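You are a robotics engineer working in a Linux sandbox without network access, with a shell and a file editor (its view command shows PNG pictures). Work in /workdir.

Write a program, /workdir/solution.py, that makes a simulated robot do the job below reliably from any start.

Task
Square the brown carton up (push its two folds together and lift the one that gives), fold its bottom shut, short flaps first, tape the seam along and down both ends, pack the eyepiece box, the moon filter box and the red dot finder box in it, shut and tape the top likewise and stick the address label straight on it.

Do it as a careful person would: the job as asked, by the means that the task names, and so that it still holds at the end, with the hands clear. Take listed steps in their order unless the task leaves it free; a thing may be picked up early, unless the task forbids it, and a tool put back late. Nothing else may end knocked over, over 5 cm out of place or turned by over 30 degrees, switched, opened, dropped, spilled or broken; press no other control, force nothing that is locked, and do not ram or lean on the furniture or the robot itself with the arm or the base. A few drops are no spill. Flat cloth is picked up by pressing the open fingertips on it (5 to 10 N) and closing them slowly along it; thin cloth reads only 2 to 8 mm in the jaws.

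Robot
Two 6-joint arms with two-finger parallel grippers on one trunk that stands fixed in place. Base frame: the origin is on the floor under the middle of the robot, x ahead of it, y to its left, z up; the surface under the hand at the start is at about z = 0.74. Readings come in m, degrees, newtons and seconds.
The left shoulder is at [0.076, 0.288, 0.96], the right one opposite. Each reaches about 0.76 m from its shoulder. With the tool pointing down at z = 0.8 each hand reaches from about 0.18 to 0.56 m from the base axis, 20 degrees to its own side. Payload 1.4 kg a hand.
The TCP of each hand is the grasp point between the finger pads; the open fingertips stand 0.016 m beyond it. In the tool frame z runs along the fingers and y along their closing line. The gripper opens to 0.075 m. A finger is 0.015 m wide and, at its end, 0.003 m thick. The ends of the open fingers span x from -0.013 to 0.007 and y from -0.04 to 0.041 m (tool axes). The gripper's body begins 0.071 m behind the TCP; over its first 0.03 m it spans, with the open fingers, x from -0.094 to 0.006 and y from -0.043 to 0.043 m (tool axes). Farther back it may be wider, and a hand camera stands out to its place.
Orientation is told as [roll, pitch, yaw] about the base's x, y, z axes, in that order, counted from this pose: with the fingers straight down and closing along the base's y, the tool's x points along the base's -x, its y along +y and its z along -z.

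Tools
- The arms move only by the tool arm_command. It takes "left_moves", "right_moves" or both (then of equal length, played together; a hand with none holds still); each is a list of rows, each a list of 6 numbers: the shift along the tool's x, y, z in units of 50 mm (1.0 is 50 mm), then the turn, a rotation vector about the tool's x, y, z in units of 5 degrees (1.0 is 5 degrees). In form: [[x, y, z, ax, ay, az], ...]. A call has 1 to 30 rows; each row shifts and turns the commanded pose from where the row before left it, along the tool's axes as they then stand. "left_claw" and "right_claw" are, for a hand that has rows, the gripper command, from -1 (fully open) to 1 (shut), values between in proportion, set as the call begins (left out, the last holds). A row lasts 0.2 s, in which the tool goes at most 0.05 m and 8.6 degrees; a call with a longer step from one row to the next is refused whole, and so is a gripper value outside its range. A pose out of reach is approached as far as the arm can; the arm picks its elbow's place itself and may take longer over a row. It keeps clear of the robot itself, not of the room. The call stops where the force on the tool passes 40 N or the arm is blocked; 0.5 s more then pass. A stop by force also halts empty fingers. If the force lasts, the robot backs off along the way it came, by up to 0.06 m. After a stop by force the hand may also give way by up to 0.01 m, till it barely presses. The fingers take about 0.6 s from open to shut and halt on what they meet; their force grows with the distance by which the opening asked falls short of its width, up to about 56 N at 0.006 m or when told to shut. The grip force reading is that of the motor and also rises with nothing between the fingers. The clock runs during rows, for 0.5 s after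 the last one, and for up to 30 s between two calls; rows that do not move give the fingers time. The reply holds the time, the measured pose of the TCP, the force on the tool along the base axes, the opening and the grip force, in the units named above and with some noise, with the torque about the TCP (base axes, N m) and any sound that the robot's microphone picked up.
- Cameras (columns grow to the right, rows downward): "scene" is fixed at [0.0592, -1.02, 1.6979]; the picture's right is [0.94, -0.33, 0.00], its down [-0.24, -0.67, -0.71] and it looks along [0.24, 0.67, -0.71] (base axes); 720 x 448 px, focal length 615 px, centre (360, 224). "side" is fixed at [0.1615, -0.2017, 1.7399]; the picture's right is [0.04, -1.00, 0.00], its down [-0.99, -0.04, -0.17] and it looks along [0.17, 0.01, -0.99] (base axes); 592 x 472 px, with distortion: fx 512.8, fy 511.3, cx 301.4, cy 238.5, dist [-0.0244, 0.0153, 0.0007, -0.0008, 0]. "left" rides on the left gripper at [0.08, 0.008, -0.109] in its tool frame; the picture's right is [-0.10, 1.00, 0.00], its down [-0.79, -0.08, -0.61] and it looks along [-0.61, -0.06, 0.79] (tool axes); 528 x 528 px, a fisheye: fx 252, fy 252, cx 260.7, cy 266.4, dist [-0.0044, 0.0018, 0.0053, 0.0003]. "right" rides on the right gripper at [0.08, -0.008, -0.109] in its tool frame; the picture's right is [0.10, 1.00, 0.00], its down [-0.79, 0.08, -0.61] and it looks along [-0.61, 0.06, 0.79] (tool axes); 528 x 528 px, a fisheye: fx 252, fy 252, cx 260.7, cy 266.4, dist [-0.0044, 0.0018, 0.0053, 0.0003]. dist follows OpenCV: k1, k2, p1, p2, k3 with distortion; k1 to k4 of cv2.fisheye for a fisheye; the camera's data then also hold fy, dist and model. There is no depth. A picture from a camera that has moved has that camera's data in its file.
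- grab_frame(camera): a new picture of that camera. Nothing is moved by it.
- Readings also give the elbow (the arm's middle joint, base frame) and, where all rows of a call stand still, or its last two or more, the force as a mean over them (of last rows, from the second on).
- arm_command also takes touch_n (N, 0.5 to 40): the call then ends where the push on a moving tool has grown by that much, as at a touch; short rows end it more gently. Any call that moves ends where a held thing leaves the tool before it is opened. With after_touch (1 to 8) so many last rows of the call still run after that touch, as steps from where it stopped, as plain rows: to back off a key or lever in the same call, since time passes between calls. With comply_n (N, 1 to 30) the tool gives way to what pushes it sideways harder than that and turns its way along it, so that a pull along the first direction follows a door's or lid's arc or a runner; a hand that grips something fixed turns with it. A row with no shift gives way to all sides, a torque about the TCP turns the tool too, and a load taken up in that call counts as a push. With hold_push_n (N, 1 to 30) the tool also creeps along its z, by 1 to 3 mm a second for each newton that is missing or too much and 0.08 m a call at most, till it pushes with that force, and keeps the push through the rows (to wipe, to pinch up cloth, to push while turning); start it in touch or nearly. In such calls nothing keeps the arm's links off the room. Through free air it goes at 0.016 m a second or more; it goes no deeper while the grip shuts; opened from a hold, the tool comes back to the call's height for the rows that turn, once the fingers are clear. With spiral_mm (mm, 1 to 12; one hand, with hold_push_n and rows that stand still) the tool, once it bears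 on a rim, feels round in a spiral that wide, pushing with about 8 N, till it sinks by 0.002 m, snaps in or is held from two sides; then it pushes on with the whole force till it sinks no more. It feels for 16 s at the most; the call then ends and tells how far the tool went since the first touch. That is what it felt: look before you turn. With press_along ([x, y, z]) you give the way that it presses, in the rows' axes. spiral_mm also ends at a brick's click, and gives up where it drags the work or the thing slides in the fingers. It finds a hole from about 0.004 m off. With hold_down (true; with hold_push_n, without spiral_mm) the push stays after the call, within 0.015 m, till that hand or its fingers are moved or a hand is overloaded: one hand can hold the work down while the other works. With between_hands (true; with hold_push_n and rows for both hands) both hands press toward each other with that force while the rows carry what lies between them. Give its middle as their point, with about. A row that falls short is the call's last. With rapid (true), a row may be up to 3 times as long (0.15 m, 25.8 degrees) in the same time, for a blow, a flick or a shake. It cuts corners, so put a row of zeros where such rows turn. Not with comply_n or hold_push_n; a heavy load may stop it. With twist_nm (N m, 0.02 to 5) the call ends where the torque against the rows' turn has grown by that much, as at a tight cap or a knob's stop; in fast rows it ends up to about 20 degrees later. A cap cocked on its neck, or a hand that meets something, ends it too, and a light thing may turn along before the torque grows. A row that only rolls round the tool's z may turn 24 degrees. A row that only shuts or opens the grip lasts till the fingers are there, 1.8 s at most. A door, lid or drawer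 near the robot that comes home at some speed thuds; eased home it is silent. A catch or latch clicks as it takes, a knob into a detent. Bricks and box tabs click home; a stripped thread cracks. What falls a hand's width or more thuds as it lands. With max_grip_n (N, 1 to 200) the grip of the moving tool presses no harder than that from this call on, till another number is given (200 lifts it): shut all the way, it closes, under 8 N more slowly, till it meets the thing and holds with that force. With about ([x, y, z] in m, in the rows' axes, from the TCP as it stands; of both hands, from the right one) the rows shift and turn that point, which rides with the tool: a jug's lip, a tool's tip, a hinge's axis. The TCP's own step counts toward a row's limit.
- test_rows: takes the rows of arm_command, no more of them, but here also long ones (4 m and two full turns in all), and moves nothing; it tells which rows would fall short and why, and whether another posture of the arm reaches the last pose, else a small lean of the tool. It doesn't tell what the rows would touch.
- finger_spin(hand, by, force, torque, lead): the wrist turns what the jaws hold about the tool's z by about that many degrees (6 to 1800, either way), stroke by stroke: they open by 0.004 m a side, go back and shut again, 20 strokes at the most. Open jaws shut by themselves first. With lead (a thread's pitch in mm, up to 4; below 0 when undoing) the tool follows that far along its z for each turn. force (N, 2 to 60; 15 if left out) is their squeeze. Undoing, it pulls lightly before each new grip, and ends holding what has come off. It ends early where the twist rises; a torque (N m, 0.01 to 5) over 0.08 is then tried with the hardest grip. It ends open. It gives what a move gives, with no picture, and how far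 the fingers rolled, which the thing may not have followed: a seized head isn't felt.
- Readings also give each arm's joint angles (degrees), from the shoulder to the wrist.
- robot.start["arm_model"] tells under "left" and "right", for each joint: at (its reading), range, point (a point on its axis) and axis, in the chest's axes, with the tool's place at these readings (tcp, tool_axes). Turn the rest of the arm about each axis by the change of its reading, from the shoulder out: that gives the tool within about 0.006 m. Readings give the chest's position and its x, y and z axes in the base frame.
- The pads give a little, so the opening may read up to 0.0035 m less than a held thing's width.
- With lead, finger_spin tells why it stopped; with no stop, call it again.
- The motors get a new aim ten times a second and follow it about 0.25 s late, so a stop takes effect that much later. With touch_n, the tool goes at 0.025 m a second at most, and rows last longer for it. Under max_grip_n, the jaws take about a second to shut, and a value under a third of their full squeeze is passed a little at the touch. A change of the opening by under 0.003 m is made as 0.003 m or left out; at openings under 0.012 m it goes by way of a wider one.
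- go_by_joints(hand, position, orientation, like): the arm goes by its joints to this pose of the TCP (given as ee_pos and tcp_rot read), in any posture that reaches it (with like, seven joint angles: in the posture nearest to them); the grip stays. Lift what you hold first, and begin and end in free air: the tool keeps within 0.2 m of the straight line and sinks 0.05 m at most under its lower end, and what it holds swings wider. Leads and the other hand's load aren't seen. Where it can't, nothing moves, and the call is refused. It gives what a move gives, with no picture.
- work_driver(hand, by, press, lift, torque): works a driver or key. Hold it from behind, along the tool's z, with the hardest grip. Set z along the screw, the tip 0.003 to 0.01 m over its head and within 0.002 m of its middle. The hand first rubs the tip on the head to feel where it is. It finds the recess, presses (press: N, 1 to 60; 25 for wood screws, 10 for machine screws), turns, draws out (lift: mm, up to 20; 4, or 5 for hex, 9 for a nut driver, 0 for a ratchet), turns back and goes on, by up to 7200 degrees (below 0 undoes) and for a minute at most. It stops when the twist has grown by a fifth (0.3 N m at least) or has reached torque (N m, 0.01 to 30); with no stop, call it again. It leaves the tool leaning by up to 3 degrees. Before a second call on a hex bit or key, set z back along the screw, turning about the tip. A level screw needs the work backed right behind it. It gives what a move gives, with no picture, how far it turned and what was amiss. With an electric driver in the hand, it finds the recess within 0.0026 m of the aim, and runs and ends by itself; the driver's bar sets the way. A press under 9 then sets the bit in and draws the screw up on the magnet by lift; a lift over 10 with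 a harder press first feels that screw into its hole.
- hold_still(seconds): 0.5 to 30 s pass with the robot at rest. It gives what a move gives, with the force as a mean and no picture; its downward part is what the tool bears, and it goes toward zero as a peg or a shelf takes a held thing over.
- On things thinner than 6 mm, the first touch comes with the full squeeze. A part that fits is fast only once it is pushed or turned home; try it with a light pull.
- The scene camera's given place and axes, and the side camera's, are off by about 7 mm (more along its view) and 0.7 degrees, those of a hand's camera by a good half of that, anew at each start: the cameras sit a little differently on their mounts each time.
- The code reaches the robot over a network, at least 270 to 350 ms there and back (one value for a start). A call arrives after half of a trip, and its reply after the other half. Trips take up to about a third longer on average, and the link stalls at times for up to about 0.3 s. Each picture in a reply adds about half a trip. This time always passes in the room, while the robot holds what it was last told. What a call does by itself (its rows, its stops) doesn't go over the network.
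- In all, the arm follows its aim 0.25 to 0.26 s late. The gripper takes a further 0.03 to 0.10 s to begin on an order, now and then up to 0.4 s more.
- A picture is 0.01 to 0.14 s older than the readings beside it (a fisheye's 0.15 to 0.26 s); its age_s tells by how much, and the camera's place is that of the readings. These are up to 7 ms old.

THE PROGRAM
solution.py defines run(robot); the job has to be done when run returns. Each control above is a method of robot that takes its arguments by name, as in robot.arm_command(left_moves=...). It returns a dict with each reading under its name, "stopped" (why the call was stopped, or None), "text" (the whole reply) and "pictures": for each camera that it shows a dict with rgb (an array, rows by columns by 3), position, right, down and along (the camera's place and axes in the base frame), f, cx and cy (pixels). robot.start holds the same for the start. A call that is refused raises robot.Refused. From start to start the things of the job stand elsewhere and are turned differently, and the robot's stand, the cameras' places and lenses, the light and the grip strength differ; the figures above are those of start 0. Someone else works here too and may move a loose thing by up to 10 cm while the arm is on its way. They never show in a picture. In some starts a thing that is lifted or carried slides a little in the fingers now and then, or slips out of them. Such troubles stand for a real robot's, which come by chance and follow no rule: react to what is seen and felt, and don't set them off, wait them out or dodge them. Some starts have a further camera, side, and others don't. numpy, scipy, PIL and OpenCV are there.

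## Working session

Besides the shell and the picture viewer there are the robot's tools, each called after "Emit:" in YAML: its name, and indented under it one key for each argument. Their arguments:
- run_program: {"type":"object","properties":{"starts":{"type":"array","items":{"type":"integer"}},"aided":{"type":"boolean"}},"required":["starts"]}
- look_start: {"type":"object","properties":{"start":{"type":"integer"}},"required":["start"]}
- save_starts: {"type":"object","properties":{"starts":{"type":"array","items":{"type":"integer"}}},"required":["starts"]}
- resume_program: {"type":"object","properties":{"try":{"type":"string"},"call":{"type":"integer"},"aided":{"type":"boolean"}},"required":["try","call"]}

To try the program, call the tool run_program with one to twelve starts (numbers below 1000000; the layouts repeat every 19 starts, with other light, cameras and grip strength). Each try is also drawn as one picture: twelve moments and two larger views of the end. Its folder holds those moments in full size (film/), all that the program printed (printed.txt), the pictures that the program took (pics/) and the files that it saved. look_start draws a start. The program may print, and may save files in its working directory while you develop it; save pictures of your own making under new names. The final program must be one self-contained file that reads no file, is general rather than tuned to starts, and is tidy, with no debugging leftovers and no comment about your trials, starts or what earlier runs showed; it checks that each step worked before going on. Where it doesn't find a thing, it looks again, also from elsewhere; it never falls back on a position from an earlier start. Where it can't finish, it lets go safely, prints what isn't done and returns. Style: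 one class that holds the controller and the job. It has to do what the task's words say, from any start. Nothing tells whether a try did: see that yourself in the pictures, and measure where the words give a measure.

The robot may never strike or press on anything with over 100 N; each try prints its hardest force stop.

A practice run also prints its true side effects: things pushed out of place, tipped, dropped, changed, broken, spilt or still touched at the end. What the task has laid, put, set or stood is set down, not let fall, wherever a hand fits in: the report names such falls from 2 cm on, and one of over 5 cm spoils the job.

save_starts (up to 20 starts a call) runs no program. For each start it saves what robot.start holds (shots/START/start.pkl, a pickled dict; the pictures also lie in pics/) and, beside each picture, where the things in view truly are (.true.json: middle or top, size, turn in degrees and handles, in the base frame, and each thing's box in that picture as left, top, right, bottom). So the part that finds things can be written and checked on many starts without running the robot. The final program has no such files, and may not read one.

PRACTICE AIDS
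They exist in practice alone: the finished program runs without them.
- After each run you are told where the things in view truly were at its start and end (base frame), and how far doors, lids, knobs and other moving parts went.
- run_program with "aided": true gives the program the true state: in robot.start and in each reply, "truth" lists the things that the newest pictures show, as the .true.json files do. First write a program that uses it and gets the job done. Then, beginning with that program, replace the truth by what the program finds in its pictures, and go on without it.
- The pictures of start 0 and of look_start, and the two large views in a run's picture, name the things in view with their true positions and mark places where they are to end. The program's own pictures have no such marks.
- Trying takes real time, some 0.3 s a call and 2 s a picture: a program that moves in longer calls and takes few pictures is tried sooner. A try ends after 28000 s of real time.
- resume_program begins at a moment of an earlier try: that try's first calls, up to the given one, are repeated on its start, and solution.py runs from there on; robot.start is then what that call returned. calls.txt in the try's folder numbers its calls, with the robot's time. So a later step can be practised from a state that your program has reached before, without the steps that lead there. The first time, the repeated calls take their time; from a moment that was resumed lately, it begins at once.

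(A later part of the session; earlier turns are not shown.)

```bash
cd /workdir && cat src/f_control.py
```

```text
# ---------------------------------------------------------------- the controller and the job

FAST, STEADY, GENTLE = 0.24, 0.09, 0.045
FLEX = vec(0.18, 0.07, 0.05, 0.07, 0.25, 0.2)  # By this share of its lag a loaded joint stays behind its reading.
JOINT_FRICTION = np.radians([0.22, 0.55, 0.55, 0.45, 0.4, 0.4])
SURVEY = (((0.33, 0.2, 1.02), (0, -10, 0)), ((0.42, 0.25, 0.96), (0, 0, 0)), ((0.4, 0.15, 1.0), (-40, -20, 0)),
          ((0.38, 0.1, 1.0), (-30, -15, 20)), ((0.4, 0.1, 1.0), (-85, -45, 0)))
SIDES = {LEFT: vec(-0.3, 1, 1.1), RIGHT: vec(0.1, -1, 1.1)}
OTHER_SIDES = {LEFT: vec(-0.6, 0.5, 1.3), RIGHT: vec(-0.7, -0.6, 1.2)}
ABOVE = {LEFT: Z, RIGHT: SIDES[RIGHT]}

Load = namedtuple("Load", "name hand origin opening")


class Unfinished(Exception):
    """A step that could not be done."""


class Job:
    def __init__(self, robot):
        self.robot, self.reading = robot, robot.start
        self.calibration = Calibration()
        self.hands = {name: Hand(name, self.calibration, OPEN) for name in HANDS}
        self.aim = {name: self.read_joints(name) for name in HANDS}
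        self.play = {name: np.zeros(6) for name in HANDS}
        self.things = {name: Thing(parts, (0.15, 0.41, TABLE)) for name, parts in (("table", table_parts), ("wall", wall_parts))}
        self.sounds, self.astray, self.load, self.gun_home, self.misses = "", set(), None, None, []
        self.begun, self.failed, self.chosen = (), (), {}
        self.scene_eye = vec(*robot.start["pictures"]["scene"]["position"])

    # ------------------------------------------------------------ moving

    def call(self, control, **arguments):
        try:
            reply = getattr(self.robot, control)(**arguments)
        except self.robot.Refused as refusal:
            raise Unfinished(f"the robot refused {control}: {refusal}") from refusal
        self.reading, self.sounds = {**self.reading, **reply}, self.sounds + reply.get("heard", "")
        return reply

    def read_joints(self, name):
        axes = Rotation.from_euler("xyz", self.reading[f"{name}_tcp_rot"], degrees=True).as_matrix() @ TOOL_DOWN
        return inverse(name, vec(*self.reading[f"{name}_ee_pos"]), axes)

    def joints(self, name):
        return self.read_joints(name) + self.calibration.offsets(name)

    def arm(self, name):
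        return forward(name, self.joints(name))

    def spheres(self, name):
        return self.hands[name].spheres(self.joints(name))

    def boxes(self, *but):
        return TRUNK + [box for name, thing in self.things.items() if name not in but for box in thing.boxes]

    def move(self, paths, speed=FAST, rest=0, **options):
        """Leads the tools straight from one set of joint angles to the next. Returns whether nothing stopped them."""
        if not all(np.isfinite(path).all() for path in paths.values()):
            raise Unfinished("a place is out of reach")
        poses, aims = {}, {}
        for name, path in paths.items():
            aims[name] = [self.aim[name]]
            for order in self.hands[name].order(np.array(path)):
                change = order - aims[name][-1] + self.play[name]
                self.play[name] = np.clip(self.play[name] + 2 * change, -JOINT_FRICTION, JOINT_FRICTION)
                aims[name].append(order + self.play[name])
            poses[name] = forward(name, np.array(aims[name]))
        spin = min(42, 15 + 150 * speed)
        times = np.max([np.maximum(norm(np.diff(arm.tcp, axis=0)) / speed, apart(arm.axes[1:], arm.axes[:-1]) / spin)
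                        for arm in poses.values()], 0)
        times = np.r_[0, np.cumsum(times + 1e-6)]
        ticks = np.r_[np.linspace(0, times[-1], int(times[-1] / 0.2) + 2), [times[-1]] * rest]
        rows = {}
        for name, arm in poses.items():
            tcp, axes = interp1d(times, arm.tcp, axis=0)(ticks), Slerp(times, Rotation.from_matrix(arm.axes))(ticks)
            rows[name] = np.hstack([axes[:-1].inv().apply(np.diff(tcp, axis=0)) / 0.05,
                                    (axes[:-1].inv() * axes[1:]).as_rotvec(degrees=True) / 5])
            self.aim[name] = aims[name][-1]
        for first in range(0, len(ticks) - 1, 30):
            moves = {f"{name}_moves": rows[name][first:first + 30].tolist() for name in paths}
            claws = {f"{name}_claw": 1 if self.hands[name].held else 1 - 2 * self.hands[name].width / OPEN for name in paths}
            reply = self.call("arm_command", **moves, **claws, **options)
            ended = reply["stopped"] or "out of reach" in reply["text"]
            if ended:
                self.astray.update(HANDS if reply["stopped"] else paths)
                self.aim.update({name: self.read_joints(name) for name in (HANDS if reply["stopped"] else paths)})
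            self.check_hold()
            if ended:
                return False
        return True

    def check_hold(self):
        """Ends the step if the load has slipped out of the fingers, and notes that it lies somewhere below them."""
        if self.load and self.reading[f"{self.load.hand}_grip_width"] < self.hands[self.load.hand].width - 0.008:
            (name, hand, origin, opening), self.load = self.load, None
            arm = self.arm(hand)
            self.things[name] = origin.changed(slice(2), (arm.tcp + arm.axes @ self.hands[hand].held.centre)[:2])
            self.hands[hand] = self.hands[hand].set(opening)
            raise Unfinished(f"the {name} slipped out of the fingers")

    def routes(self, goals):
        """Moves that bring the hands to their goals through free air: together if they can, else one by one."""
        boxes = self.boxes()
        for care, order in itertools.product(((0.025, 0.2), (0.008, 0.22), (0.008, 0.4)), itertools.permutations(goals)):
            now, paths = {name: self.joints(name) for name in HANDS}, {}
            for name in order:
                other = OTHER[name]
                path = route(self.hands[name], now[name], goals[name], boxes, self.hands[other].spheres(now[other]), *care)
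                if path is None:
                    break
                paths[name], now[name] = resampled(path, 30), goals[name]
            else:
                if len(paths) == 2:
                    gaps = between_spheres(*(self.hands[name].spheres(path) for name, path in paths.items())).min(1)
                    if gaps.min() > min(0.03, gaps[0] - 0.003, gaps[-1] - 0.003):
                        return [paths]
                return [{name: path} for name, path in paths.items()]
        raise Unfinished("no free way was found for the hands")

    def travel(self, goals, rest=0):
        for _ in range(3):
            if all(self.move({name: path[1:] for name, path in paths.items()}, rest=rest) for paths in self.routes(goals)):
                for name in self.astray & set(goals):  # After a stop the commanded pose is known only roughly.
                    self.astray.remove(name)
                    aim = forward(name, self.aim[name])
                    angles = Rotation.from_matrix(aim.axes @ TOOL_DOWN).as_euler("xyz", degrees=True)
                    self.call("go_by_joints", hand=name, position=aim.tcp.tolist(), orientation=angles.tolist())
                return
        raise Unfinished("the hands were stopped on their way")

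    def plan(self, *reaches, but=(), beside=False):
        """Plans the reaches among all things but the named ones and, if asked, beside the other hand as it stands."""
        parked = [self.spheres(OTHER[reaches[0].hand.name])] if beside else []
        for reach in reaches:
            reach.prefer(self.joints(reach.hand.name))
            reach.shun(self.failed)
        return plan(reaches, self.boxes(*but), parked)

    def approach(self, reaches, rest=0):
        """Brings the hands of planned reaches to their first steps."""
        if any(reach.axes is None for reach in reaches):
            raise Unfinished("the hands cannot get at the work")
        self.hands.update({reach.hand.name: reach.hand for reach in reaches})
        self.travel({reach.hand.name: reach.joints(reach.steps[0])[0] for reach in reaches}, rest)

    def begin(self, *reaches):
        """Begins a piece of work, and keeps its reaches in mind in case it fails."""
        self.begun = reaches
        self.approach(reaches)

    def where(self, reach, step, flex=0):
        """Where the point is that the hand is to bring to the step."""
        name = reach.hand.name
        arm = forward(name, self.joints(name) - flex * (self.aim[name] - self.read_joints(name)))
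        return arm.tcp + reach.working_point(step, arm.axes)

    def follow(self, steps, speed=GENTLE, gain=0.0, rest=0, **options):
        """Takes each reach through its steps; with a gain, makes up for that share of the miss from then on."""
        done = self.move({reach.hand.name: [reach.joints(step)[1] for step in path] for reach, path in steps.items()},
                         speed, rest, **options)
        for reach, path in steps.items():
            reach.bias = np.clip(reach.bias + np.dot(gain, path[-1].point - self.where(reach, path[-1])), -0.03, 0.03)
        return done

    def close_in(self, steps, speed=GENTLE, within=0.0025, blocked=np.inf):
        """Brings each reach to its step in free air and returns the largest miss that is left."""
        for _ in range(3):
            self.follow({reach: [step] for reach, step in steps.items()}, speed, gain=0.8)
            miss = max(norm(step.point - self.where(reach, step)) for reach, step in steps.items())
            if not within < miss < blocked:
                break
        return miss

    def settle(self, steps, speed=GENTLE):
        if self.close_in(steps, speed) > 0.02:
            raise Unfinished("a hand did not get to its place")

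    def feel(self, steps, speed=0.035):
        """Presses on each step's place and, along the force, takes where the hand comes to rest for that place."""
        self.follow({reach: [step] for reach, step in steps.items()}, speed)
        for reach, step in steps.items():
            way = unit(step.force)
            reach.bias = reach.bias + way * dot(self.where(reach, step) - step.point - reach.bias, way)

    def withdraw(self, shifts, speed=0.12):
        """Shifts hands from where they are, with no push left in them, and says whether they got there."""
        goals = {name: inverse(name, self.arm(name).tcp + shift, self.arm(name).axes) for name, shift in shifts.items()}
        paths = {name: [goal] for name, goal in goals.items() if np.isfinite(goal).all()}
        return bool(paths) and (self.move(paths, speed) or self.move(paths, speed)) and len(paths) == len(goals)

    def carry_on(self, reaches, first, last=None, speed=GENTLE, **options):
        return self.follow({reach: reach.steps[first:last] for reach in reaches}, speed, **options)

    # ------------------------------------------------------------ looking

    def view(self, camera):
        picture = self.call("grab_frame", camera=camera)["pictures"][camera]
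        view = View(camera, picture, self.read_joints(camera) if camera in HANDS else None)
        view.readings = {name: (self.hands[name], self.read_joints(name)) for name in HANDS}
        return view

    def sight(self, views):
        sight = Sight(views, self.calibration)
        for view in sight.views:
            spheres = [hand.spheres(joints + self.calibration.offsets(name)) for name, (hand, joints) in view.readings.items()]
            view.mask(*(np.concatenate(column) for column in zip(*spheres)))
        return sight

    def face(self, target, sides, away):
        """Turns the hands' cameras to the target, as nearly as can be from the given sides."""
        at, reaches = vec(0.04, 0, away), []
        for name, side in sides.items():
            toward = ANY @ unit(vec(0.08, 0, -0.109) - at)
            reaches.append(Reach(self.hands[name], [Step(target)], ANY, 12 * (1 - toward @ unit(side)), at, 0.03))
            reaches[-1].prefer(self.joints(name))
        line = Rotation.align_vectors([self.scene_eye - target], [X])[0].as_matrix()
        parked = [self.spheres(name) for name in HANDS if name not in sides]
        for clear in ([Box(target + 0.3 * line[:, 0], vec(0.3, 0.04, 0.04), line)], []):
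            if plan(reaches, self.boxes() + clear, parked) < FEASIBLE:
                self.approach(reaches, rest=1)
                return

    def look(self, target, sides=SIDES, away=0.21):
        self.face(target, sides, away)
        return self.glance(sides)

    def glance(self, names=HANDS):
        return self.sight([self.view(camera) for camera in (*names, "scene")])

    def find_things(self, sight):
        """Each thing as the pictures show it, with the share of its outline that was found."""
        found = {name: self.find_box(sight, name) for name in GOODS}
        red = sight.spot("red", 0.03, (0.15, -0.7, 0.79), (0.7, -0.25, 0.79))
        for name, guess, spans in (
                ("board", Thing(solid, found["moon filter box"][0].centre * (X + Y) + (TABLE + BOARD[2] / 2) * Z,
                                found["eyepiece box"][0].yaw, shape=BOARD), (0.016, 0.016, 10)),
                ("gun", Thing(gun_parts, (red[0] + 0.03, red[1], TABLE + 0.029), colour="red"), (0.11, 0.06, 30)),
                ("feeder", Thing(feeder_parts, (0.55, 0.18, TABLE + 0.075), -90, colour="white"), (0.15, 0.18, 45)),
                ("sign", Thing(sign_parts, (0.65, -0.15, TABLE), colour="white"), (0.15, 0.2, 0)),
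                ("carton", Thing(carton_parts, (0.42, -0.2, GROUND + 0.0026), -80, 0, 90, [2] + [0] * 8), (0.15, 0.15, 30))):
            found[name] = sight.locate([guess], spans, others=[box for thing, _ in found.values() for box in thing.boxes])
        return found

    @staticmethod
    def find_box(sight, name):
        size, colour = GOODS[name]
        z = TABLE + BOARD[2] + size[2] / 2
        place = sight.spot(colour, 0.02, (0.15, -0.15, z), (0.65, 0.5, z))
        return sight.locate([Thing(solid, place, shape=size, colour=colour)], (0.016, 0.016, 90), count=2)

    def find_table(self, sight):
        """Finds the table's front edge and its end at the wall, which lie at about the same distances from the card."""
        table = Thing(table_parts, self.things["sign"].centre + vec(-0.385, 0.64, 0))
        for index in (0, 1):
            table = sight.scan(table, index, table.state[index] + np.arange(-0.06, 0.06, 0.004), self.boxes("table", "wall"))
        self.things.update(table=table, wall=Thing(wall_parts, table.centre))

    def survey(self):
        """Looks at the table from several places, finds all things and calibrates the arms by what they saw."""
        for shift in (ZERO, vec(-0.04, 0.03, 0.04)):
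            views = []
            for position, (yaw, pitch, roll) in SURVEY:
                self.travel({name: inverse(name, (position + shift) * vec(1, side, 1) + 0.07 * (side - 1) * Y,
                                           turn(Z, side * yaw) @ turn(Y, pitch) @ turn(X, side * roll) @ TOOL_DOWN)
                             for name, side in SIDE.items()}, rest=1)
                views += [self.view(name) for name in HANDS]
            for name in HANDS:
                self.calibration.learn_mounting([view for view in views if view.name == name])
            sight = self.sight(views + [self.view("scene")])
            sight.tie()
            found = self.find_things(sight)
            things, scores = sight.fit([thing for thing, _ in found.values()], [ON_TABLE] * len(found),
                                       reaches=(8, 6, 4, 3, 2, 2), keep=True)
            if min(scores) > 0.4:
                sight.teach(self.calibration)
                self.things.update(zip(found, things))
                self.find_table(sight)
                return
        raise Unfinished("not all things were found on the table")

    def find_carton(self, sight, guesses, spans, scans):
        others, lies, opened = self.boxes("carton", "table"), guesses[0].state[5] > 0, len(guesses) > 1 or guesses[0].state[CORNER] > 15
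        spread = np.r_[ON_TABLE + (0, 0, 0.005 * (lies and opened), 0), 0, 0, 5 * opened, [0 if lies else 3] * 8]
        carton, score = sight.locate(guesses, spans, spread, others, 5 if len(guesses) > 1 else 2)
        for index, values in scans:
            other = sight.scan(carton, index, values, others)
            if abs(other.state[index] - carton.state[index]) > 4:
                ((carton,), (score,)), ((other,), (better,)) = (sight.fit([each], [spread], others) for each in (carton, other))
                if better > score + 0.005:
                    carton, score = other, better
        if lies:
            corner = np.clip(carton.state[CORNER], 2, 135)
            carton = carton.changed([2, CORNER], (GROUND + WIDTH / 2 * sin(corner), corner))
        return carton, score

    def track(self, *guesses, scans=(), instead=None, sides=SIDES, away=0.21):
        """Finds the carton near one of the guesses, or else as it is instead; scans holds (index, values) for unsure angles."""
        self.carton = guesses[0]
        for sides, least, turned in ((sides, 0.46, 35), (OTHER_SIDES, 0.38, 90)):
            sight, fits = self.look(self.carton.centre + 0.03 * Z, sides, away), []
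            for spans in ((0.035, 0.035, 10), (0.14, 0.14, turned)):
                fits += [self.find_carton(sight, guesses, spans, scans)] + [self.find_carton(sight, [each], spans, ()) for each in [instead] if each]
                carton, score = max(fits, key=lambda pair: pair[1])
                if score > 0.5:
                    break
            if score > least:
                self.carton = carton
                return sight
        raise Unfinished("the carton was lost from sight")

    def look_around(self, sight, name, spread):
        """Places for a loose thing anywhere around its last one, each with its score."""
        thing, others = self.things[name], self.boxes(name, "table")
        for guess in resting(thing, GOODS[name][0]) if name in GOODS else [thing]:
            found, score = sight.locate([guess], (0.13, 0.13, 90), spread, others, 5)
            if name not in GOODS:
                yield found, score
            elif (distance(found.centre * (X + Y) + TABLE * Z, self.things["board"].boxes) < 0.002) == (guess.centre[2] - guess.state[8] / 2 > GROUND):
                yield found, score - 0.05 * (guess.state[8] > GOODS[name][0][2])

    def find(self, name, hand):
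        """Finds a loose thing anew, near where it was or else anywhere around, and returns the sight of it."""
        for sides, least in (({hand: SIDES[hand]}, 0.42), (OTHER_SIDES, 0.33), (ABOVE, 0.3)):
            thing, spread = self.things[name], ON_TABLE + (0, 0, 0.004 * (name in GOODS and len(sides) > 1), 0)
            sight = self.look(thing.centre, sides, 0.17)
            fits = [sight.locate([thing], (0.028, 0.028, 25), spread, self.boxes(name, "table"))]
            if fits[0][1] < 0.6:
                fits += self.look_around(sight, name, spread)
            found, score = max(fits, key=lambda pair: pair[1])
            if score > least:
                self.things[name] = found
                if len(sides) > 1 or norm(found.centre - thing.centre) < 0.03:
                    return sight
        raise Unfinished(f"the {name} was lost from sight")

    def aim_at(self, name, reach):
        """Looks at a thing from the first step of the reach, and fits the reach to where its hand sees the thing."""
        self.settle({reach: reach.steps[0]})
        thing, sight, others = self.things[name], self.glance([reach.hand.name]), self.boxes(name, "table")
        found, score = sight.locate([thing], (0.014, 0.014, 6), others=others, count=2)
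        if score < 0.45:
            found, score = max((found, score), sight.locate([thing], (0.11, 0.11, 20), others=others), key=lambda pair: pair[1])
        if score < 0.3 or norm(found.centre - thing.centre) > 0.025 or abs(found.yaw - thing.yaw) > 12:
            raise Unfinished(f"the {name} is no longer where it was")
        reach.move_with(thing, found)
        return found

    @property
    def carton(self):
        return self.things["carton"]

    @carton.setter
    def carton(self, carton):
        self.things["carton"] = carton
```

```bash
cd /workdir && cat src/e_strokes.py src/b_things.py
```

```text
# ---------------------------------------------------------------- what the hands do to the carton

CORNER, FLAPS = 6, 7
FAR, LEFT_END, NEAR, RIGHT_END = range(4)
ENDS = LEFT_END, RIGHT_END
GROUND, OVERLAP = TABLE + PLY, 0.032
FOLDED = 39  # A long flap that rests at this angle can be pressed shut from above.
STANDING, RESTING = TABLE + HINGE[0] + FLAP, TABLE + LID


def lying(carton, corner):
    """The carton on its long wall, with that wall where it is and the next one at this angle."""
    def rise(angle):
        return WIDTH / 2 * (heading(carton.yaw) * cos(angle) + Z * sin(angle))

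    return carton.changed([0, 1, 2, CORNER], [*(carton.centre + rise(corner) - rise(carton.state[CORNER])), corner])


def folds(carton):
    """The middles of the fold that stays on the table and of the opposite one, which rises."""
    diagonal = carton.axes @ (LENGTH / 2 * X + WIDTH / 2 * heading(carton.state[CORNER]))
    return carton.centre - diagonal, carton.centre + diagonal


def flaps_at(carton, flaps, angle):
    return carton.changed([FLAPS + flap for flap in flaps], angle)


def leaning(about, angles, axes):
    """Each of the orientations, turned by each of the angles."""
    return (turn(about, np.array(angles, float))[:, None] @ axes).reshape(-1, 3, 3)


BOTH_WAYS = leaning(Z, (0, 180), TOOL_DOWN)


def dragging(hands, carton, target):
    """Two fingertips press on the flat carton and draw it to the target."""
    reaches = []
    for name, along in ((LEFT, -0.1), (RIGHT, 0.11)):
        start, end = (each.centre + along * heading(each.yaw) + 0.005 * Z for each in (carton, target))
        steps = [Step(start + 0.03 * Z, -Z), Step(start, -Z), Step(start, -Z, -6 * Z),
                 Step(end, -Z, -6 * Z + 2 * unit(end - start)), Step(end, -Z), Step(end + 0.03 * Z, -Z)]
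        reaches.append(Reach(hands[name].set(0), steps, ANY, ((1 + ANY[:, 2, 2]) / 0.15) ** 2))
    return reaches


def squaring(hands, carton, slant=-7):
    """One fingertip on the table pushes the low fold; the other, at a slant, pushes the opposite fold towards it and lifts it."""
    along, across, start = heading(carton.yaw), heading(carton.yaw + 90), carton.state[CORNER]
    steps, slanted = {}, turn(across, (slant - 6) * (start < 15))
    for name, fold, way in zip(HANDS, folds(carton) - vec(PLY, 0.008)[:, None] * Z, (along, -along)):
        steps[name] = [Step(fold - 0.013 * way + 0.025 * Z, -Z), Step(fold - 0.013 * way, -Z, -2.5 * Z)]
    steps[LEFT] += [steps[LEFT][1], steps[LEFT][1]._replace(force=3 * along - 2.5 * Z)]
    steps[RIGHT] += [Step(fold + shift * along + 0.001 * Z, -Z) for shift in (0.013, -0.013 - OVERLAP)]
    for corner, push, shift, lean in ((2, 12, 0, 0), (5, 14, 0, 0), (6.5, 22, 0, 0), (7, 27, 0, 0), (12, 25, 0, 0), (22, 18, 0, 0),
                                      (32, 13, 0, 0), (45, 10, 0, 0), (60, 6, 0, 0), (72, 4, 0, 0), (83, 3, 0, 2),
                                      (83, 3, 0.001, 4), (86, 3, 0.07, 15), (100, 3, 0.1, 24), (114, 3, 0.1, 26)):
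        low, high = folds(lying(carton, max(corner, start))) + shift * along
        push = min(push, 500 / start) * unit(high - low)
        steps[LEFT].append(Step(low + 0.014 * Z, along, push * (X + Y), turn(across, -lean)) if shift else
                           Step(low, along, push - 2 * Z, turn(across, -lean)))
        steps[RIGHT].append(Step(high - 0.008 * Z, -along, 0.4 * Z - push))
    steps[RIGHT][:9] = [step._replace(twist=slanted) for step in steps[RIGHT][:9]]
    pitches, reaches = np.arange(-16, 17, 4), []
    for name, lean in ((LEFT, -30), (RIGHT, 6)):
        offered = leaning(along, pitches, turn(across, lean) @ turn(Z, carton.yaw + 90) @ BOTH_WAYS)
        reaches.append(Reach(hands[name].set(0), steps[name], offered, np.repeat(pitches / 8, 2) ** 2, berth=0.008))
    return reaches


def overbending(hands, carton):
    """The fingers' slanted back takes the upper fold far past square; the other hand keeps the carton from sliding."""
    along, across, low, start = heading(carton.yaw), heading(carton.yaw + 90), folds(carton)[0], carton.state[CORNER]
    stop, presser = [], []
    for corner, gap, force, lean, back, lift in (
            (start, 0.025, 0, 20, 0.02, 0.025), (start, 0.003, 0, 20, 0.01, 0), (start, 0, 1.5, 20, 0, 0),
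            (max(start + 9, 80), 0, 3, 10, 0, 0), (95, 0, 4, 0, 0, 0), (110, 0, 5, -18, 0, 0), (110, 0, 5, -24, 0.02, 0.012),
            (112, 0, 5, -26, 0.14, 0.12), (125, 0, 6, -26, 0.15, 0.13), (138, 0, 6, -26, 0.15, 0.13),
            (115, 0, 1, -24, 0.15, 0.13), (90, 0.005, 0, -20, 0.15, 0.13), (80, 0.03, 0, -20, 0.15, 0.13)):
        bent, twist = lying(carton, corner), turn(across, lean)
        way = twist @ unit(-0.9 * along - Z)
        stop.append(Step(low - back * along + lift * Z, along, (force / 2 * along - 2 * Z) * (back == 0), work=bent.boxes))
        presser.append(Step(folds(bent)[1] - (PLY + gap) * way, None, force * way, twist))
    square_on, angles = turn(Z, carton.yaw) @ BOTH_WAYS[1], range(-24, 25, 6)
    offered = leaning(along, angles, leaning(Z, angles, square_on))
    return [Reach(hands[LEFT].set(0), stop, ANY, berth=0.004),
            Reach(hands[RIGHT].set(0), presser, offered, (apart(offered, square_on) / 12) ** 2, vec(-0.035, 0, -0.004))]


def between(start, end, share):
    return start.changed(slice(6), start.state[:6] + share * (end.state[:6] - start.state[:6]))


def raising(start, end, bend):
    """The poses in which the carton is taken from lying to standing, at first with its upper flap bent out a little."""
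    poses = []
    for share in np.linspace(0, 1, 7)[1:]:
        carton = between(start, end, share)
        roll = carton.state[5]
        poses.append(carton.changed(2, TABLE + (end.centre[2] - TABLE) * cos(roll) + (start.centre[2] - TABLE) * sin(roll) + 0.008))
    return [flaps_at(start, [NEAR], -bend), *poses, end]


def laying(start, end):
    """The poses in which the carton, tilted onto one of its open flaps, is drawn along and then rolled over that flap."""
    def on_foot(share, roll, lift=0.0):
        pose = between(start, end, share).changed(5, roll)
        return pose.changed(slice(3), (1 - share) * feet[0] + share * feet[1] - pose.axes @ foot + lift * Z)

    foot = vec(0, -WIDTH / 2 - PLY, STANDING - TABLE)
    feet = [(carton.centre + carton.axes @ foot) * (X + Y) + TABLE * Z for carton in (start, end)]
    return [on_foot(*pose) for pose in ((0, 180), (0.15, 170), (0.55, 164), (1, 160), (1, 150, -0.002), (1, 138, -0.003),
                                        (1, 126, -0.003), (1, 113), (1, 100), (1, 90))]


def pinching(hand, cartons, flap, aside):
    """A hand takes a long flap by its free edge, holds it while the carton passes through these poses, and leaves."""
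    def step(carton, out):
        centre, _, axes = carton.boxes[4 + flap]
        return Step(centre + axes @ vec(aside, 0, out), twist=axes * vec(1, -1, 1), work=carton.boxes)

    steps = [step(cartons[0], 0.065), *(step(carton, 0.018) for carton in cartons), step(cartons[-1], 0.065)]
    reach = Reach(hand.set(0.045), steps, leaning(Y, range(-77, 78, 7), BOTH_WAYS))
    wrist = np.degrees(reach.joints(steps[1], reach.offered)[0][:, 4])
    reach.dislike += np.nan_to_num(np.maximum(abs(wrist - 90) - 45, 0) / 10) ** 2
    return reach


def waiting(hand, work=()):
    """A hand that keeps out of the way on its own side."""
    return Reach(hand, [Step(vec(0.33, 0.33 * SIDE[hand.name] - 0.07, 1.03), work=work)], ANY, 1 + ANY[:, 2, 2], berth=0.03)


def squeezing(hands, cartons, pivot, follow):
    """Two fingertips take the carton by its short walls, between which it is free to swing, and carry it along."""
    reaches = []
    for name in HANDS:
        side, steps, dislike = np.sign(cartons[0].axes[1, 0]) * SIDE[name], [], 0
        for carton, gap, push in [(cartons[0], 0.025, 0), (cartons[0], 0, 0), *((each, 0, 6.5) for each in cartons), (cartons[-1], 0.025, 0)]:
            centre, _, axes = carton.boxes[LEFT_END if side > 0 else RIGHT_END]
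            inward, twist = axes[:, 1], turn(Z, follow * wrapped(carton.yaw - cartons[0].yaw))
            face = centre + axes @ vec(side * pivot[1], -PLY / 2, pivot[2])
            steps.append(Step(face - gap * inward, inward, push * (0.1 * Z - side * carton.axes[:, 0]), twist,
                              [Box(face + 0.1 * inward, vec(0.17 if pivot.any() else 0.09, 0.1, 0.17), axes)]))
            slant = np.abs(inward @ twist @ ANY)  # Only a corner of the fingertip lets the carton swing.
            dislike = np.maximum(dislike, (np.maximum(vec(0.25, 0.4, 0.6) - slant, 0) ** 2).sum(1) / (0.08 if pivot.any() else 0.2) ** 2)
        reaches.append(Reach(hands[name].set(0), steps, ANY, dislike))
    return reaches


class Fold(Reach):
    """A fingertip that folds an upper flap from where it stands to a goal. Open jaws push with a pad, which does not slip."""

    def __init__(self, hand, carton, flap, goal, radius, aside=0.0):
        self.carton, self.flap, self.goal, self.radius, self.aside = carton, flap, goal, radius, aside
        self.start, self.out = carton.state[FLAPS + flap], -carton.boxes[flap].axes[:, 1]
        self.effort = 0.0 if flap in ENDS else 3.0  # The steps are planned for a stiff crease.
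        steps = [self.step(self.start, 0.014, 0.028), self.step(self.start, 0.012)]
        steps += [self.step(angle) for angle in np.linspace(self.start + 15, goal, 5)]
        dislike = 0
        if hand.width:
            askew, lean = np.abs(cross(self.out, Z) @ ANY)[:, 1], -(self.out @ ANY)[:, 2]
            dislike = (askew / 0.25) ** 2 + ((lean - 0.35) / 0.12) ** 2 + (np.maximum(ANY_LEAN - 50, 0) / 8) ** 2
        super().__init__(hand, steps, ANY, dislike, berth=0.008)

    def step(self, angle, gap=0.0, beyond=0.0):
        boxes = flaps_at(self.carton, [self.flap], angle).boxes
        centre, _, axes = boxes[4 + self.flap]
        point = centre + axes @ vec(self.aside, PLY / 2 + gap, self.radius + beyond - FLAP / 2)
        force = np.interp(angle, (0, 15, 45, 80), (0.5, 6.5, 6, 3.5)) if self.start < 20 else 2.5
        force = -(force + self.effort) * (gap == 0) * (axes[:, 1] + np.interp(angle, (15, 50), (0.3, 0)) * Z)
        return Step(point, -axes[:, 1], force, turn(axes[:, 0], np.interp(angle, (100, 150), (0, -16))), boxes)

    def working_point(self, step, axes):
        outward = axes[..., 1] * np.sign(axes[..., 1] @ self.out)[..., None]
        return fingertip(axes, step.way) + outward * (self.hand.width / 2 + 0.002 * (self.hand.width > 0))

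    def angle(self, point):
        """The flap's angle when the fingertip is at the point."""
        centre, _, axes = flaps_at(self.carton, [self.flap], 0).boxes[4 + self.flap]
        _, out, up = (point - centre) @ axes + vec(0, PLY / 2, FLAP / 2)
        return np.degrees(np.arctan2(-out, up) + PLY / self.radius)


class Brace(Reach):
    """A fingertip across the carton from a fold, which takes that fold's push."""

    def __init__(self, hand, fold):
        opposite, self.fold = (fold.flap + 2) % 4, fold
        centre, _, axes = fold.carton.boxes[opposite]
        self.point = centre + axes @ vec(fold.aside, -PLY / 2, 0.07 if fold.carton.state[FLAPS + opposite] < 10 else 0.038)
        super().__init__(hand, [self.step(0, 0.016, 0.028), self.step(0, 0.012), self.step(20)], ANY,
                         (np.maximum(ANY_LEAN - 62, 0) / 8) ** 2, berth=0.008)

    def step(self, angle, gap=0.0, beyond=0.0):
        way, pushing = self.fold.out, self.fold.step(angle, gap)
        return Step(self.point - gap * way + beyond * Z, way, -way * dot(pushing.force, way), work=pushing.work)


def folding(hands, carton, pusher, flap):
    """One hand folds a flap and the other braces the carton, so that their pushes cancel but for a twist towards square."""
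    aside = np.clip(0.0008 * (90 - carton.state[CORNER]), -0.007, 0.007) * (flap in ENDS)
    fold = Fold(hands[pusher].set(0.03), carton, flap, 98 if flap in ENDS else 90, 0.06, aside)
    return [fold, Brace(hands[OTHER[pusher]].set(0), fold)]


def overfolding(hands, carton):
    """The two hands take both short flaps so far in that they spring back to level."""
    return [Fold(hands[name].set(0), carton, flap, 152, 0.053) for name, flap in zip(HANDS, ENDS)]


def spreading(hands, carton, aside):
    """Each hand takes a long flap, this far towards its own end, and bends it out."""
    cartons = [carton, *(flaps_at(carton, (FAR, NEAR), angle) for angle in (-14, -28, -8))]
    return [pinching(hands[name], cartons, flap, aside) for name, flap in zip(HANDS, (FAR, NEAR))]


# ---------------------------------------------------------------- what the hands do with the tape gun and the goods

GUN_WEIGHT, HANDLE, GUN_OPENING, ROLLER_RADIUS = 4.5, 0.022, 0.056, 0.012
HOVER, PINCH = 0.012, vec(0, 0.016 - LABEL[1] / 2, 0)
TAPING_GRIP = -0.05, -10, 1
TURNING_GRIPS = {(along, lean, flip): (lean / 15) ** 2 + 3 * flip + 3 * (along > -0.08)
                 for along in (-0.085, -0.05) for lean in (0, -20, 20, -40, 40) for flip in (0, 1)}
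# Along, across, above the table, and how far a box may dip. The short flaps clear the stack only in the middle.
STOWAGE = {"eyepiece box": (0.009, 0.023, 0.013, [0]), "moon filter box": (-0.042, 0.041, 0.023, [0, 6, 12, 18]),
           "red dot finder box": (0.002, 0.015, 0.053, [0])}
STOWING_GRIPS = (0, 0.024), (8, 0.022), (13, 0.017), (17, 0.013)
MOVING_GRIPS = {grip: (grip[0] / 30) ** 2 for grip in [*((lean, 0.025) for lean in range(-45, 31, 15)), (30, -0.001), (45, -0.002)]}
END, TOP = LENGTH / 2 + PLY + ROLLER_RADIUS, LID + ROLLER_RADIUS


def in_tool(thing, tcp, axes):
    return thing.posed((thing.centre - tcp) @ axes, axes.T @ thing.axes)


def taking(hand, things, grip, near=()):
    """Fingers first to the grip (a place and an orientation in the thing's frame) on the thing in each of these poses."""
    steps = [Step(thing.centre + thing.axes @ (grip[0] - back * grip[1][:, 2]), twist=thing.axes, work=[*thing.boxes, *near])
             for thing in things for back in (0.06, 0)]
    return Reach(hand, steps, grip[1][None], berth=0.008)


def placing(hand, things):
    """The held thing through these poses."""
    return Reach(hand, [Step(thing.centre, twist=thing.axes) for thing in things], hand.held.axes.T[None], at=hand.held.centre, berth=0.008)


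def raised(thing, height):
    return thing.changed(2, thing.centre[2] + height)


def lifted(step, height, share=0.0):
    """The step this much higher, with a share of its force."""
    return step._replace(point=step.point + height * Z, force=share * step.force)


def gun_grip(along, lean, flip):
    """A grip from above on the gun's handle."""
    return vec(along, -0.018, -0.005), turn(Y, lean) @ BOTH_WAYS[flip]


def roller_step(carton, along, up, tilt, push=0.0, press=0.0):
    """The gun's roller along the seam from the middle and above the top; the gun leans forward by the tilt."""
    seam, level = heading(carton.yaw), turn(Z, carton.yaw)
    return Step(carton.centre + along * seam + (TOP + up) * Z, None, push * seam - press * Z,
                level @ turn(Y, tilt) @ np.column_stack([-Z, -X, Y]))


def taping(hands, carton):
    """The gun's way up the first end and on, with the other hand on both flaps; then the rest, with it beside the seam."""
    def rolling(*steps):
        return Reach(gun, [roller_step(carton, *step) for step in steps], held.axes.T[None], at=held.centre + held.axes @ ROLLER)

    def holding(along, across, press, push=0, way=-Z):
        return Step(carton.centre + level @ vec(along, across, LID), way, level @ vec(push, 0, -press), work=shut)

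    level, shut = turn(Z, carton.yaw), flaps_at(carton, range(4), 90).boxes
    held = hands[RIGHT].held or in_tool(Thing(gun_parts, ZERO), *gun_grip(*TAPING_GRIP))
    gun = hands[RIGHT].set(HANDLE, held, GUN_WEIGHT)
    gun.tool = np.vstack([gun.tool, [*(held.centre + held.axes @ BUTT), 0.036]])  # The robot keeps wide of its other arm.
    astride, wide, close = holding(0.055, 0, 14, way=None), holding(0.08, -0.057, 9), holding(0.08, -0.03, 14, 2.5)
    return ([rolling((-END - 0.025, 0.015, -10), (-END - 0.025, -0.07, -10), (-END, -0.07, -10, 7), (-END, -0.047, -10, 7, -2),
                     (-END, -0.024, -10, 7, -2), (-END, -0.018, -10, 1.5), (0.022 - END, 0.001, -10, 0.5),
                     (0.027 - END, 0, -10, 1, 6), (-0.05, 0, -4, 0.7, 7)),
             Reach(hands[LEFT].set(0.072), [lifted(astride, 0.075), lifted(astride, 0.007, 0.5), astride],
                   leaning(level[:, 1], range(-60, 61, 6), level @ BOTH_WAYS), at=vec(-0.003, 0, TIP + 0.003))],
            [rolling((-0.05, 0, -4, 1, 7), (0, 0, 15, 1, 7), (0.04, 0, 30, 1, 7), (0.075, 0, 42, 1, 7),
                     (END - ROLLER_RADIUS - 0.005, 0, 42, 0, 6), (END, -0.026, 49), (END, -0.026, 49, -6.5, 1), (END, -0.076, 49, -6.5, 2),
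                     (END, -0.07, 32, -4), (END, -0.065, 22, -4), (END + 0.025, -0.055, 36)),
             Reach(hands[LEFT].set(0), [lifted(holding(0.08, -0.1, 0), 0.075)] * 3 + [lifted(wide, 0.02), wide, lifted(close, 0.02), close], ANY)])


def box_grip(box, lean, inset):
    """A grip on the upper sides of a box, this far from the end on the side of the hand's camera or, below zero, from the other."""
    size = box.state[6:]
    along, up = np.sign(inset) * (size[1] / 2 - min(abs(inset), size[1] / 4)), size[2] / 2 + 0.004 + 0.0002 * max(lean, 0) * (inset > 0)
    return vec(0, along, up), turn(X, lean) @ np.column_stack([Y, X, -Z])


def tipping(hand, box, way):
    """A fingertip that tips a box over this way."""
    top = box.centre + (box.state[8] / 2 - 0.009) * Z
    return Reach(hand.set(0), [Step(top + along * way + up * Z, way) for along, up in ((-0.03, 0.04), (-0.03, 0), (0.016, 0), (0.01, 0.04))], ANY)


def stowing(hand, carton, along, across, bottom, dips):
    """Ways to lower the held box across the carton, with the camera outside on the far side, each after what it costs."""
    size, end, side = hand.held.state[6:], np.sign(hand.held.axes[0, 1]), np.sign(carton.axes[:, 1] @ (carton.centre - vec(0.06, 0.3, 0)))
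    for tilt, dip in itertools.product((0, -4, 4, -9, 9, -15, 15, -21, 21), dips):
        z = TABLE + bottom + size[2] / 2 * cos(tilt) + size[0] / 2 * abs(sin(tilt))
        poses = [hand.held.changed(slice(6), (*(carton.centre + carton.axes @ vec(along, side * across * share, 0))[:2], height,
                                              carton.yaw + 90 - 90 * side * end, tilt + more * np.sign(tilt), end * dip))
                 for share, height, more in ((0.3, 0.975, 15), (1, 0.87, 6), (1, z + HOVER, 0))]
        yield (tilt / 10) ** 2 + (dip / 18) ** 2, placing(hand, poses)


def label_grip(azimuth, flip):
    """An orientation, in the label's axes, of jaws that close on its faces."""
    return turn(Z, azimuth) @ turn(Y, flip) @ np.column_stack([-X, Z, Y])


def by_free_end(hand, label, grip, places, pitches, work=()):
    """Fingers at places (back, up) from the label's free end, which they bend up by one of the pitches."""
    steps = [Step(label.centre + label.axes @ (PINCH - back * grip[:, 2] + up * Z), twist=label.axes, work=work) for back, up in places]
    return Reach(hand, steps, leaning(X, -pitches, grip), ((pitches - pitches[0]) / 25) ** 2, TIP * Z, 0.008)


def peeling(hand, feeder, grip):
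    return by_free_end(hand.set(0.036), feeder, grip, ((0.04, 0), (0, 0), (0.002, 0.022), (0.025, 0.1)), np.arange(10, 46, 5), feeder.boxes[1:])


def labelling(hand, label, grip):
    """Fingers that lay the label down, its far end first, and draw back from it."""
    return by_free_end(hand.set(0), label, grip, ((-0.005, 0.11), (-0.005, 0.05), (-0.002, 0.028), (0, 0.016), (0.035, 0.018), (0.06, 0.06)),
                       np.arange(20, 46, 5))


def pressing(hand, label, places, force):
    """Open fingertips that press on the label at each of the places along it."""
    steps = []
    for along in places:
        point = label.centre + along * label.axes[:, 1]
        steps += [Step(point + 0.018 * Z), Step(point, force=-force * Z), Step(point + 0.018 * Z)]
    offered = leaning(label.axes[:, 0], range(-48, 49, 6), turn(Z, label.yaw + 90) @ BOTH_WAYS)
    return Reach(hand.set(0.04), steps, offered, ((1 + offered[:, 2, 2]) / 0.2) ** 2, vec(-0.003, 0, TIP))

# ---------------------------------------------------------------- the things

LENGTH, WIDTH, HEIGHT, FLAP, PLY = 0.21, 0.15, 0.101, 0.075, 0.0035
HINGE, LID = (0.051, 0.047), 0.0527
GOODS = {"eyepiece box": ((0.044, 0.075, 0.044), "blue"),
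         "moon filter box": ((0.045, 0.05, 0.025), "green"),
         "red dot finder box": ((0.04, 0.1, 0.04), "orange")}
BOARD = (0.19, 0.12, 0.009)
LABEL = (0.076, 0.114, 0.0006)
BUTT, REEL, ROLLER = vec(-0.14, -0.017, 0), vec(0.036, 0.01, 0), vec(0.1415, -0.05, 0)
GUN_PLATE = block((0.06, -0.022, 0), (0.18, 0.05, 0.058), turn(Z, -10))


@lru_cache(64)
def carton_parts(corner, *flaps):
    """Four walls, four upper flaps and four lower flaps, each four in the order -y, +x, +y, -x."""
    half_side = WIDTH / 2 * heading(corner)
    corners = [x * LENGTH / 2 * X + y * half_side for x, y in ((-1, -1), (1, -1), (1, 1), (-1, 1))]
    parts = [None] * 12
    for i in range(4):
        start, end = corners[i], corners[(i + 1) % 4]
        middle, along, span = (start + end) / 2, unit(end - start), norm(end - start)
        out = vec(along[1], -along[0], 0)
        parts[i] = block(middle + out * PLY / 2, (span, PLY, HEIGHT), np.column_stack([along, -out, Z]))
        for index, up in ((i, Z), (4 + i, -Z)):
            way, face = up * cos(flaps[index]) - out * sin(flaps[index]), out * cos(flaps[index]) + up * sin(flaps[index])
            parts[4 + index] = block(middle + HINGE[i % 2] * up + FLAP / 2 * way + PLY / 2 * cos(flaps[index]) * out,
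                                     (span - 0.008, PLY, FLAP), np.column_stack([along, face, way]))
    return parts


def drum(centre, radius, height, count):
    width = 2 * radius * np.tan(np.pi / 2 / count)
    return [block(centre, (2 * radius, width, height), turn(Z, 180 * i / count)) for i in range(count)]


def solid(*size):
    return [block((0, 0, 0), size)]


@lru_cache
def gun_parts():
    return [block((-0.088, -0.017, 0), (0.128, 0.02, 0.03)), *drum(REEL, 0.052, 0.047, 6),
            *drum(REEL, 0.035, 0.053, 5), block(ROLLER, (0.022, 0.022, 0.052))]


def feeder_parts():
    return [block((0, 0, 0), LABEL), block((0, 0.029, -0.039), (0.117, 0.107, 0.072))]


def sign_parts():
    return [block((0.074, 0, 0.128), (0.002, 0.418, 0.296), turn(Y, 30))]


def table_parts():
    """The top, from its front corner at the room's wall."""
    return [block((0.4, -0.8, -0.02), (0.8, 1.6, 0.04))]


def wall_parts():
    return [block((0.4, 0.115, 0.5), (1.6, 0.2, 1.4))]


class Thing:
    """Boxes with a state: x, y, z, yaw, pitch, roll and the numbers that its shape depends on."""

    def __init__(self, parts, position, yaw=0, pitch=0, roll=0, shape=(), colour=None):
        self.parts, self.colour = parts, colour
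        self.state = vec(*position, yaw, pitch, roll, *shape)

    @property
    def centre(self):
        return self.state[:3].copy()

    @property
    def yaw(self):
        return self.state[3]

    @property
    def axes(self):
        return Rotation.from_euler("ZYX", self.state[3:6], degrees=True).as_matrix()

    @property
    def boxes(self):
        return placed(self.parts(*self.state[6:]), self.centre, self.axes)

    @property
    def face(self):
        """Points on the upper face of its first box, which is the one that has its colour."""
        centre, half, axes = self.boxes[0]
        return centre + (vec(*itertools.product(*[np.linspace(-0.85, 0.85, 6)] * 2, [1])) * half) @ axes.T

    @property
    def points(self):
        """Points along its edges."""
        return self.centre + edge_points(self.parts, *self.state[6:]) @ self.axes.T

    def changed(self, index, values):
        other = copy.copy(self)
        other.state = self.state.copy()
        other.state[index] = values
        return other

    def posed(self, centre, axes):
        return self.changed(slice(6), np.r_[centre, Rotation.from_matrix(axes).as_euler("ZYX", degrees=True)])


class Outline:
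    """Points along the edges of a thing, which follow it when its state changes."""

    def __init__(self, thing, step):
        boxes, rows = thing.boxes, []
        for (index, box), axis in itertools.product(enumerate(boxes), range(3)):
            count = int(2 * box.half[axis] / step + 0.3)
            along, first, second = np.roll(np.eye(3), -axis, 0)
            for a, b, i in itertools.product((-first, first), (-second, second), range(count)):
                rows.append((index, a + b + along * ((2 * i + 1) / count - 1), along, a, b))
        self.owner = np.array([row[0] for row in rows])
        self.local = np.array([row[1:] for row in rows])
        points = self.of(thing)[:, 0]
        free = np.all([(self.owner == i) | (distance(points, [box]) > 0.0001) for i, box in enumerate(boxes)], 0)
        self.owner, self.local = self.owner[free], self.local[free]

    def of(self, thing):
        """For each point: its place, the way of its edge and the normals of the two faces that meet there."""
        centres, halves, axes = (np.array(column)[self.owner] for column in zip(*thing.boxes))
        edges = self.local.copy()
        edges[:, 0] *= halves
        edges = edges @ np.swapaxes(axes, 1, 2)
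        edges[:, 0] += centres
        return edges


@lru_cache(64)
def edge_points(parts, *shape):
    thing = Thing(parts, (0, 0, 0), shape=shape)
    return Outline(thing, 0.025).of(thing)[:, 0]


def resting(box, size):
    """How a box of this size may rest: on the table or on the board and, if it is a flat one, also on its side."""
    width, length, height = size
    sizes = [size, ((width + length) / 2, height, (width + length) / 2)][:1 + (height < min(width, length))]
    return [box.changed([2, 6, 7, 8], (TABLE + level + each[2] / 2, *each)) for each in sizes for level in (0, BOARD[2])]
```

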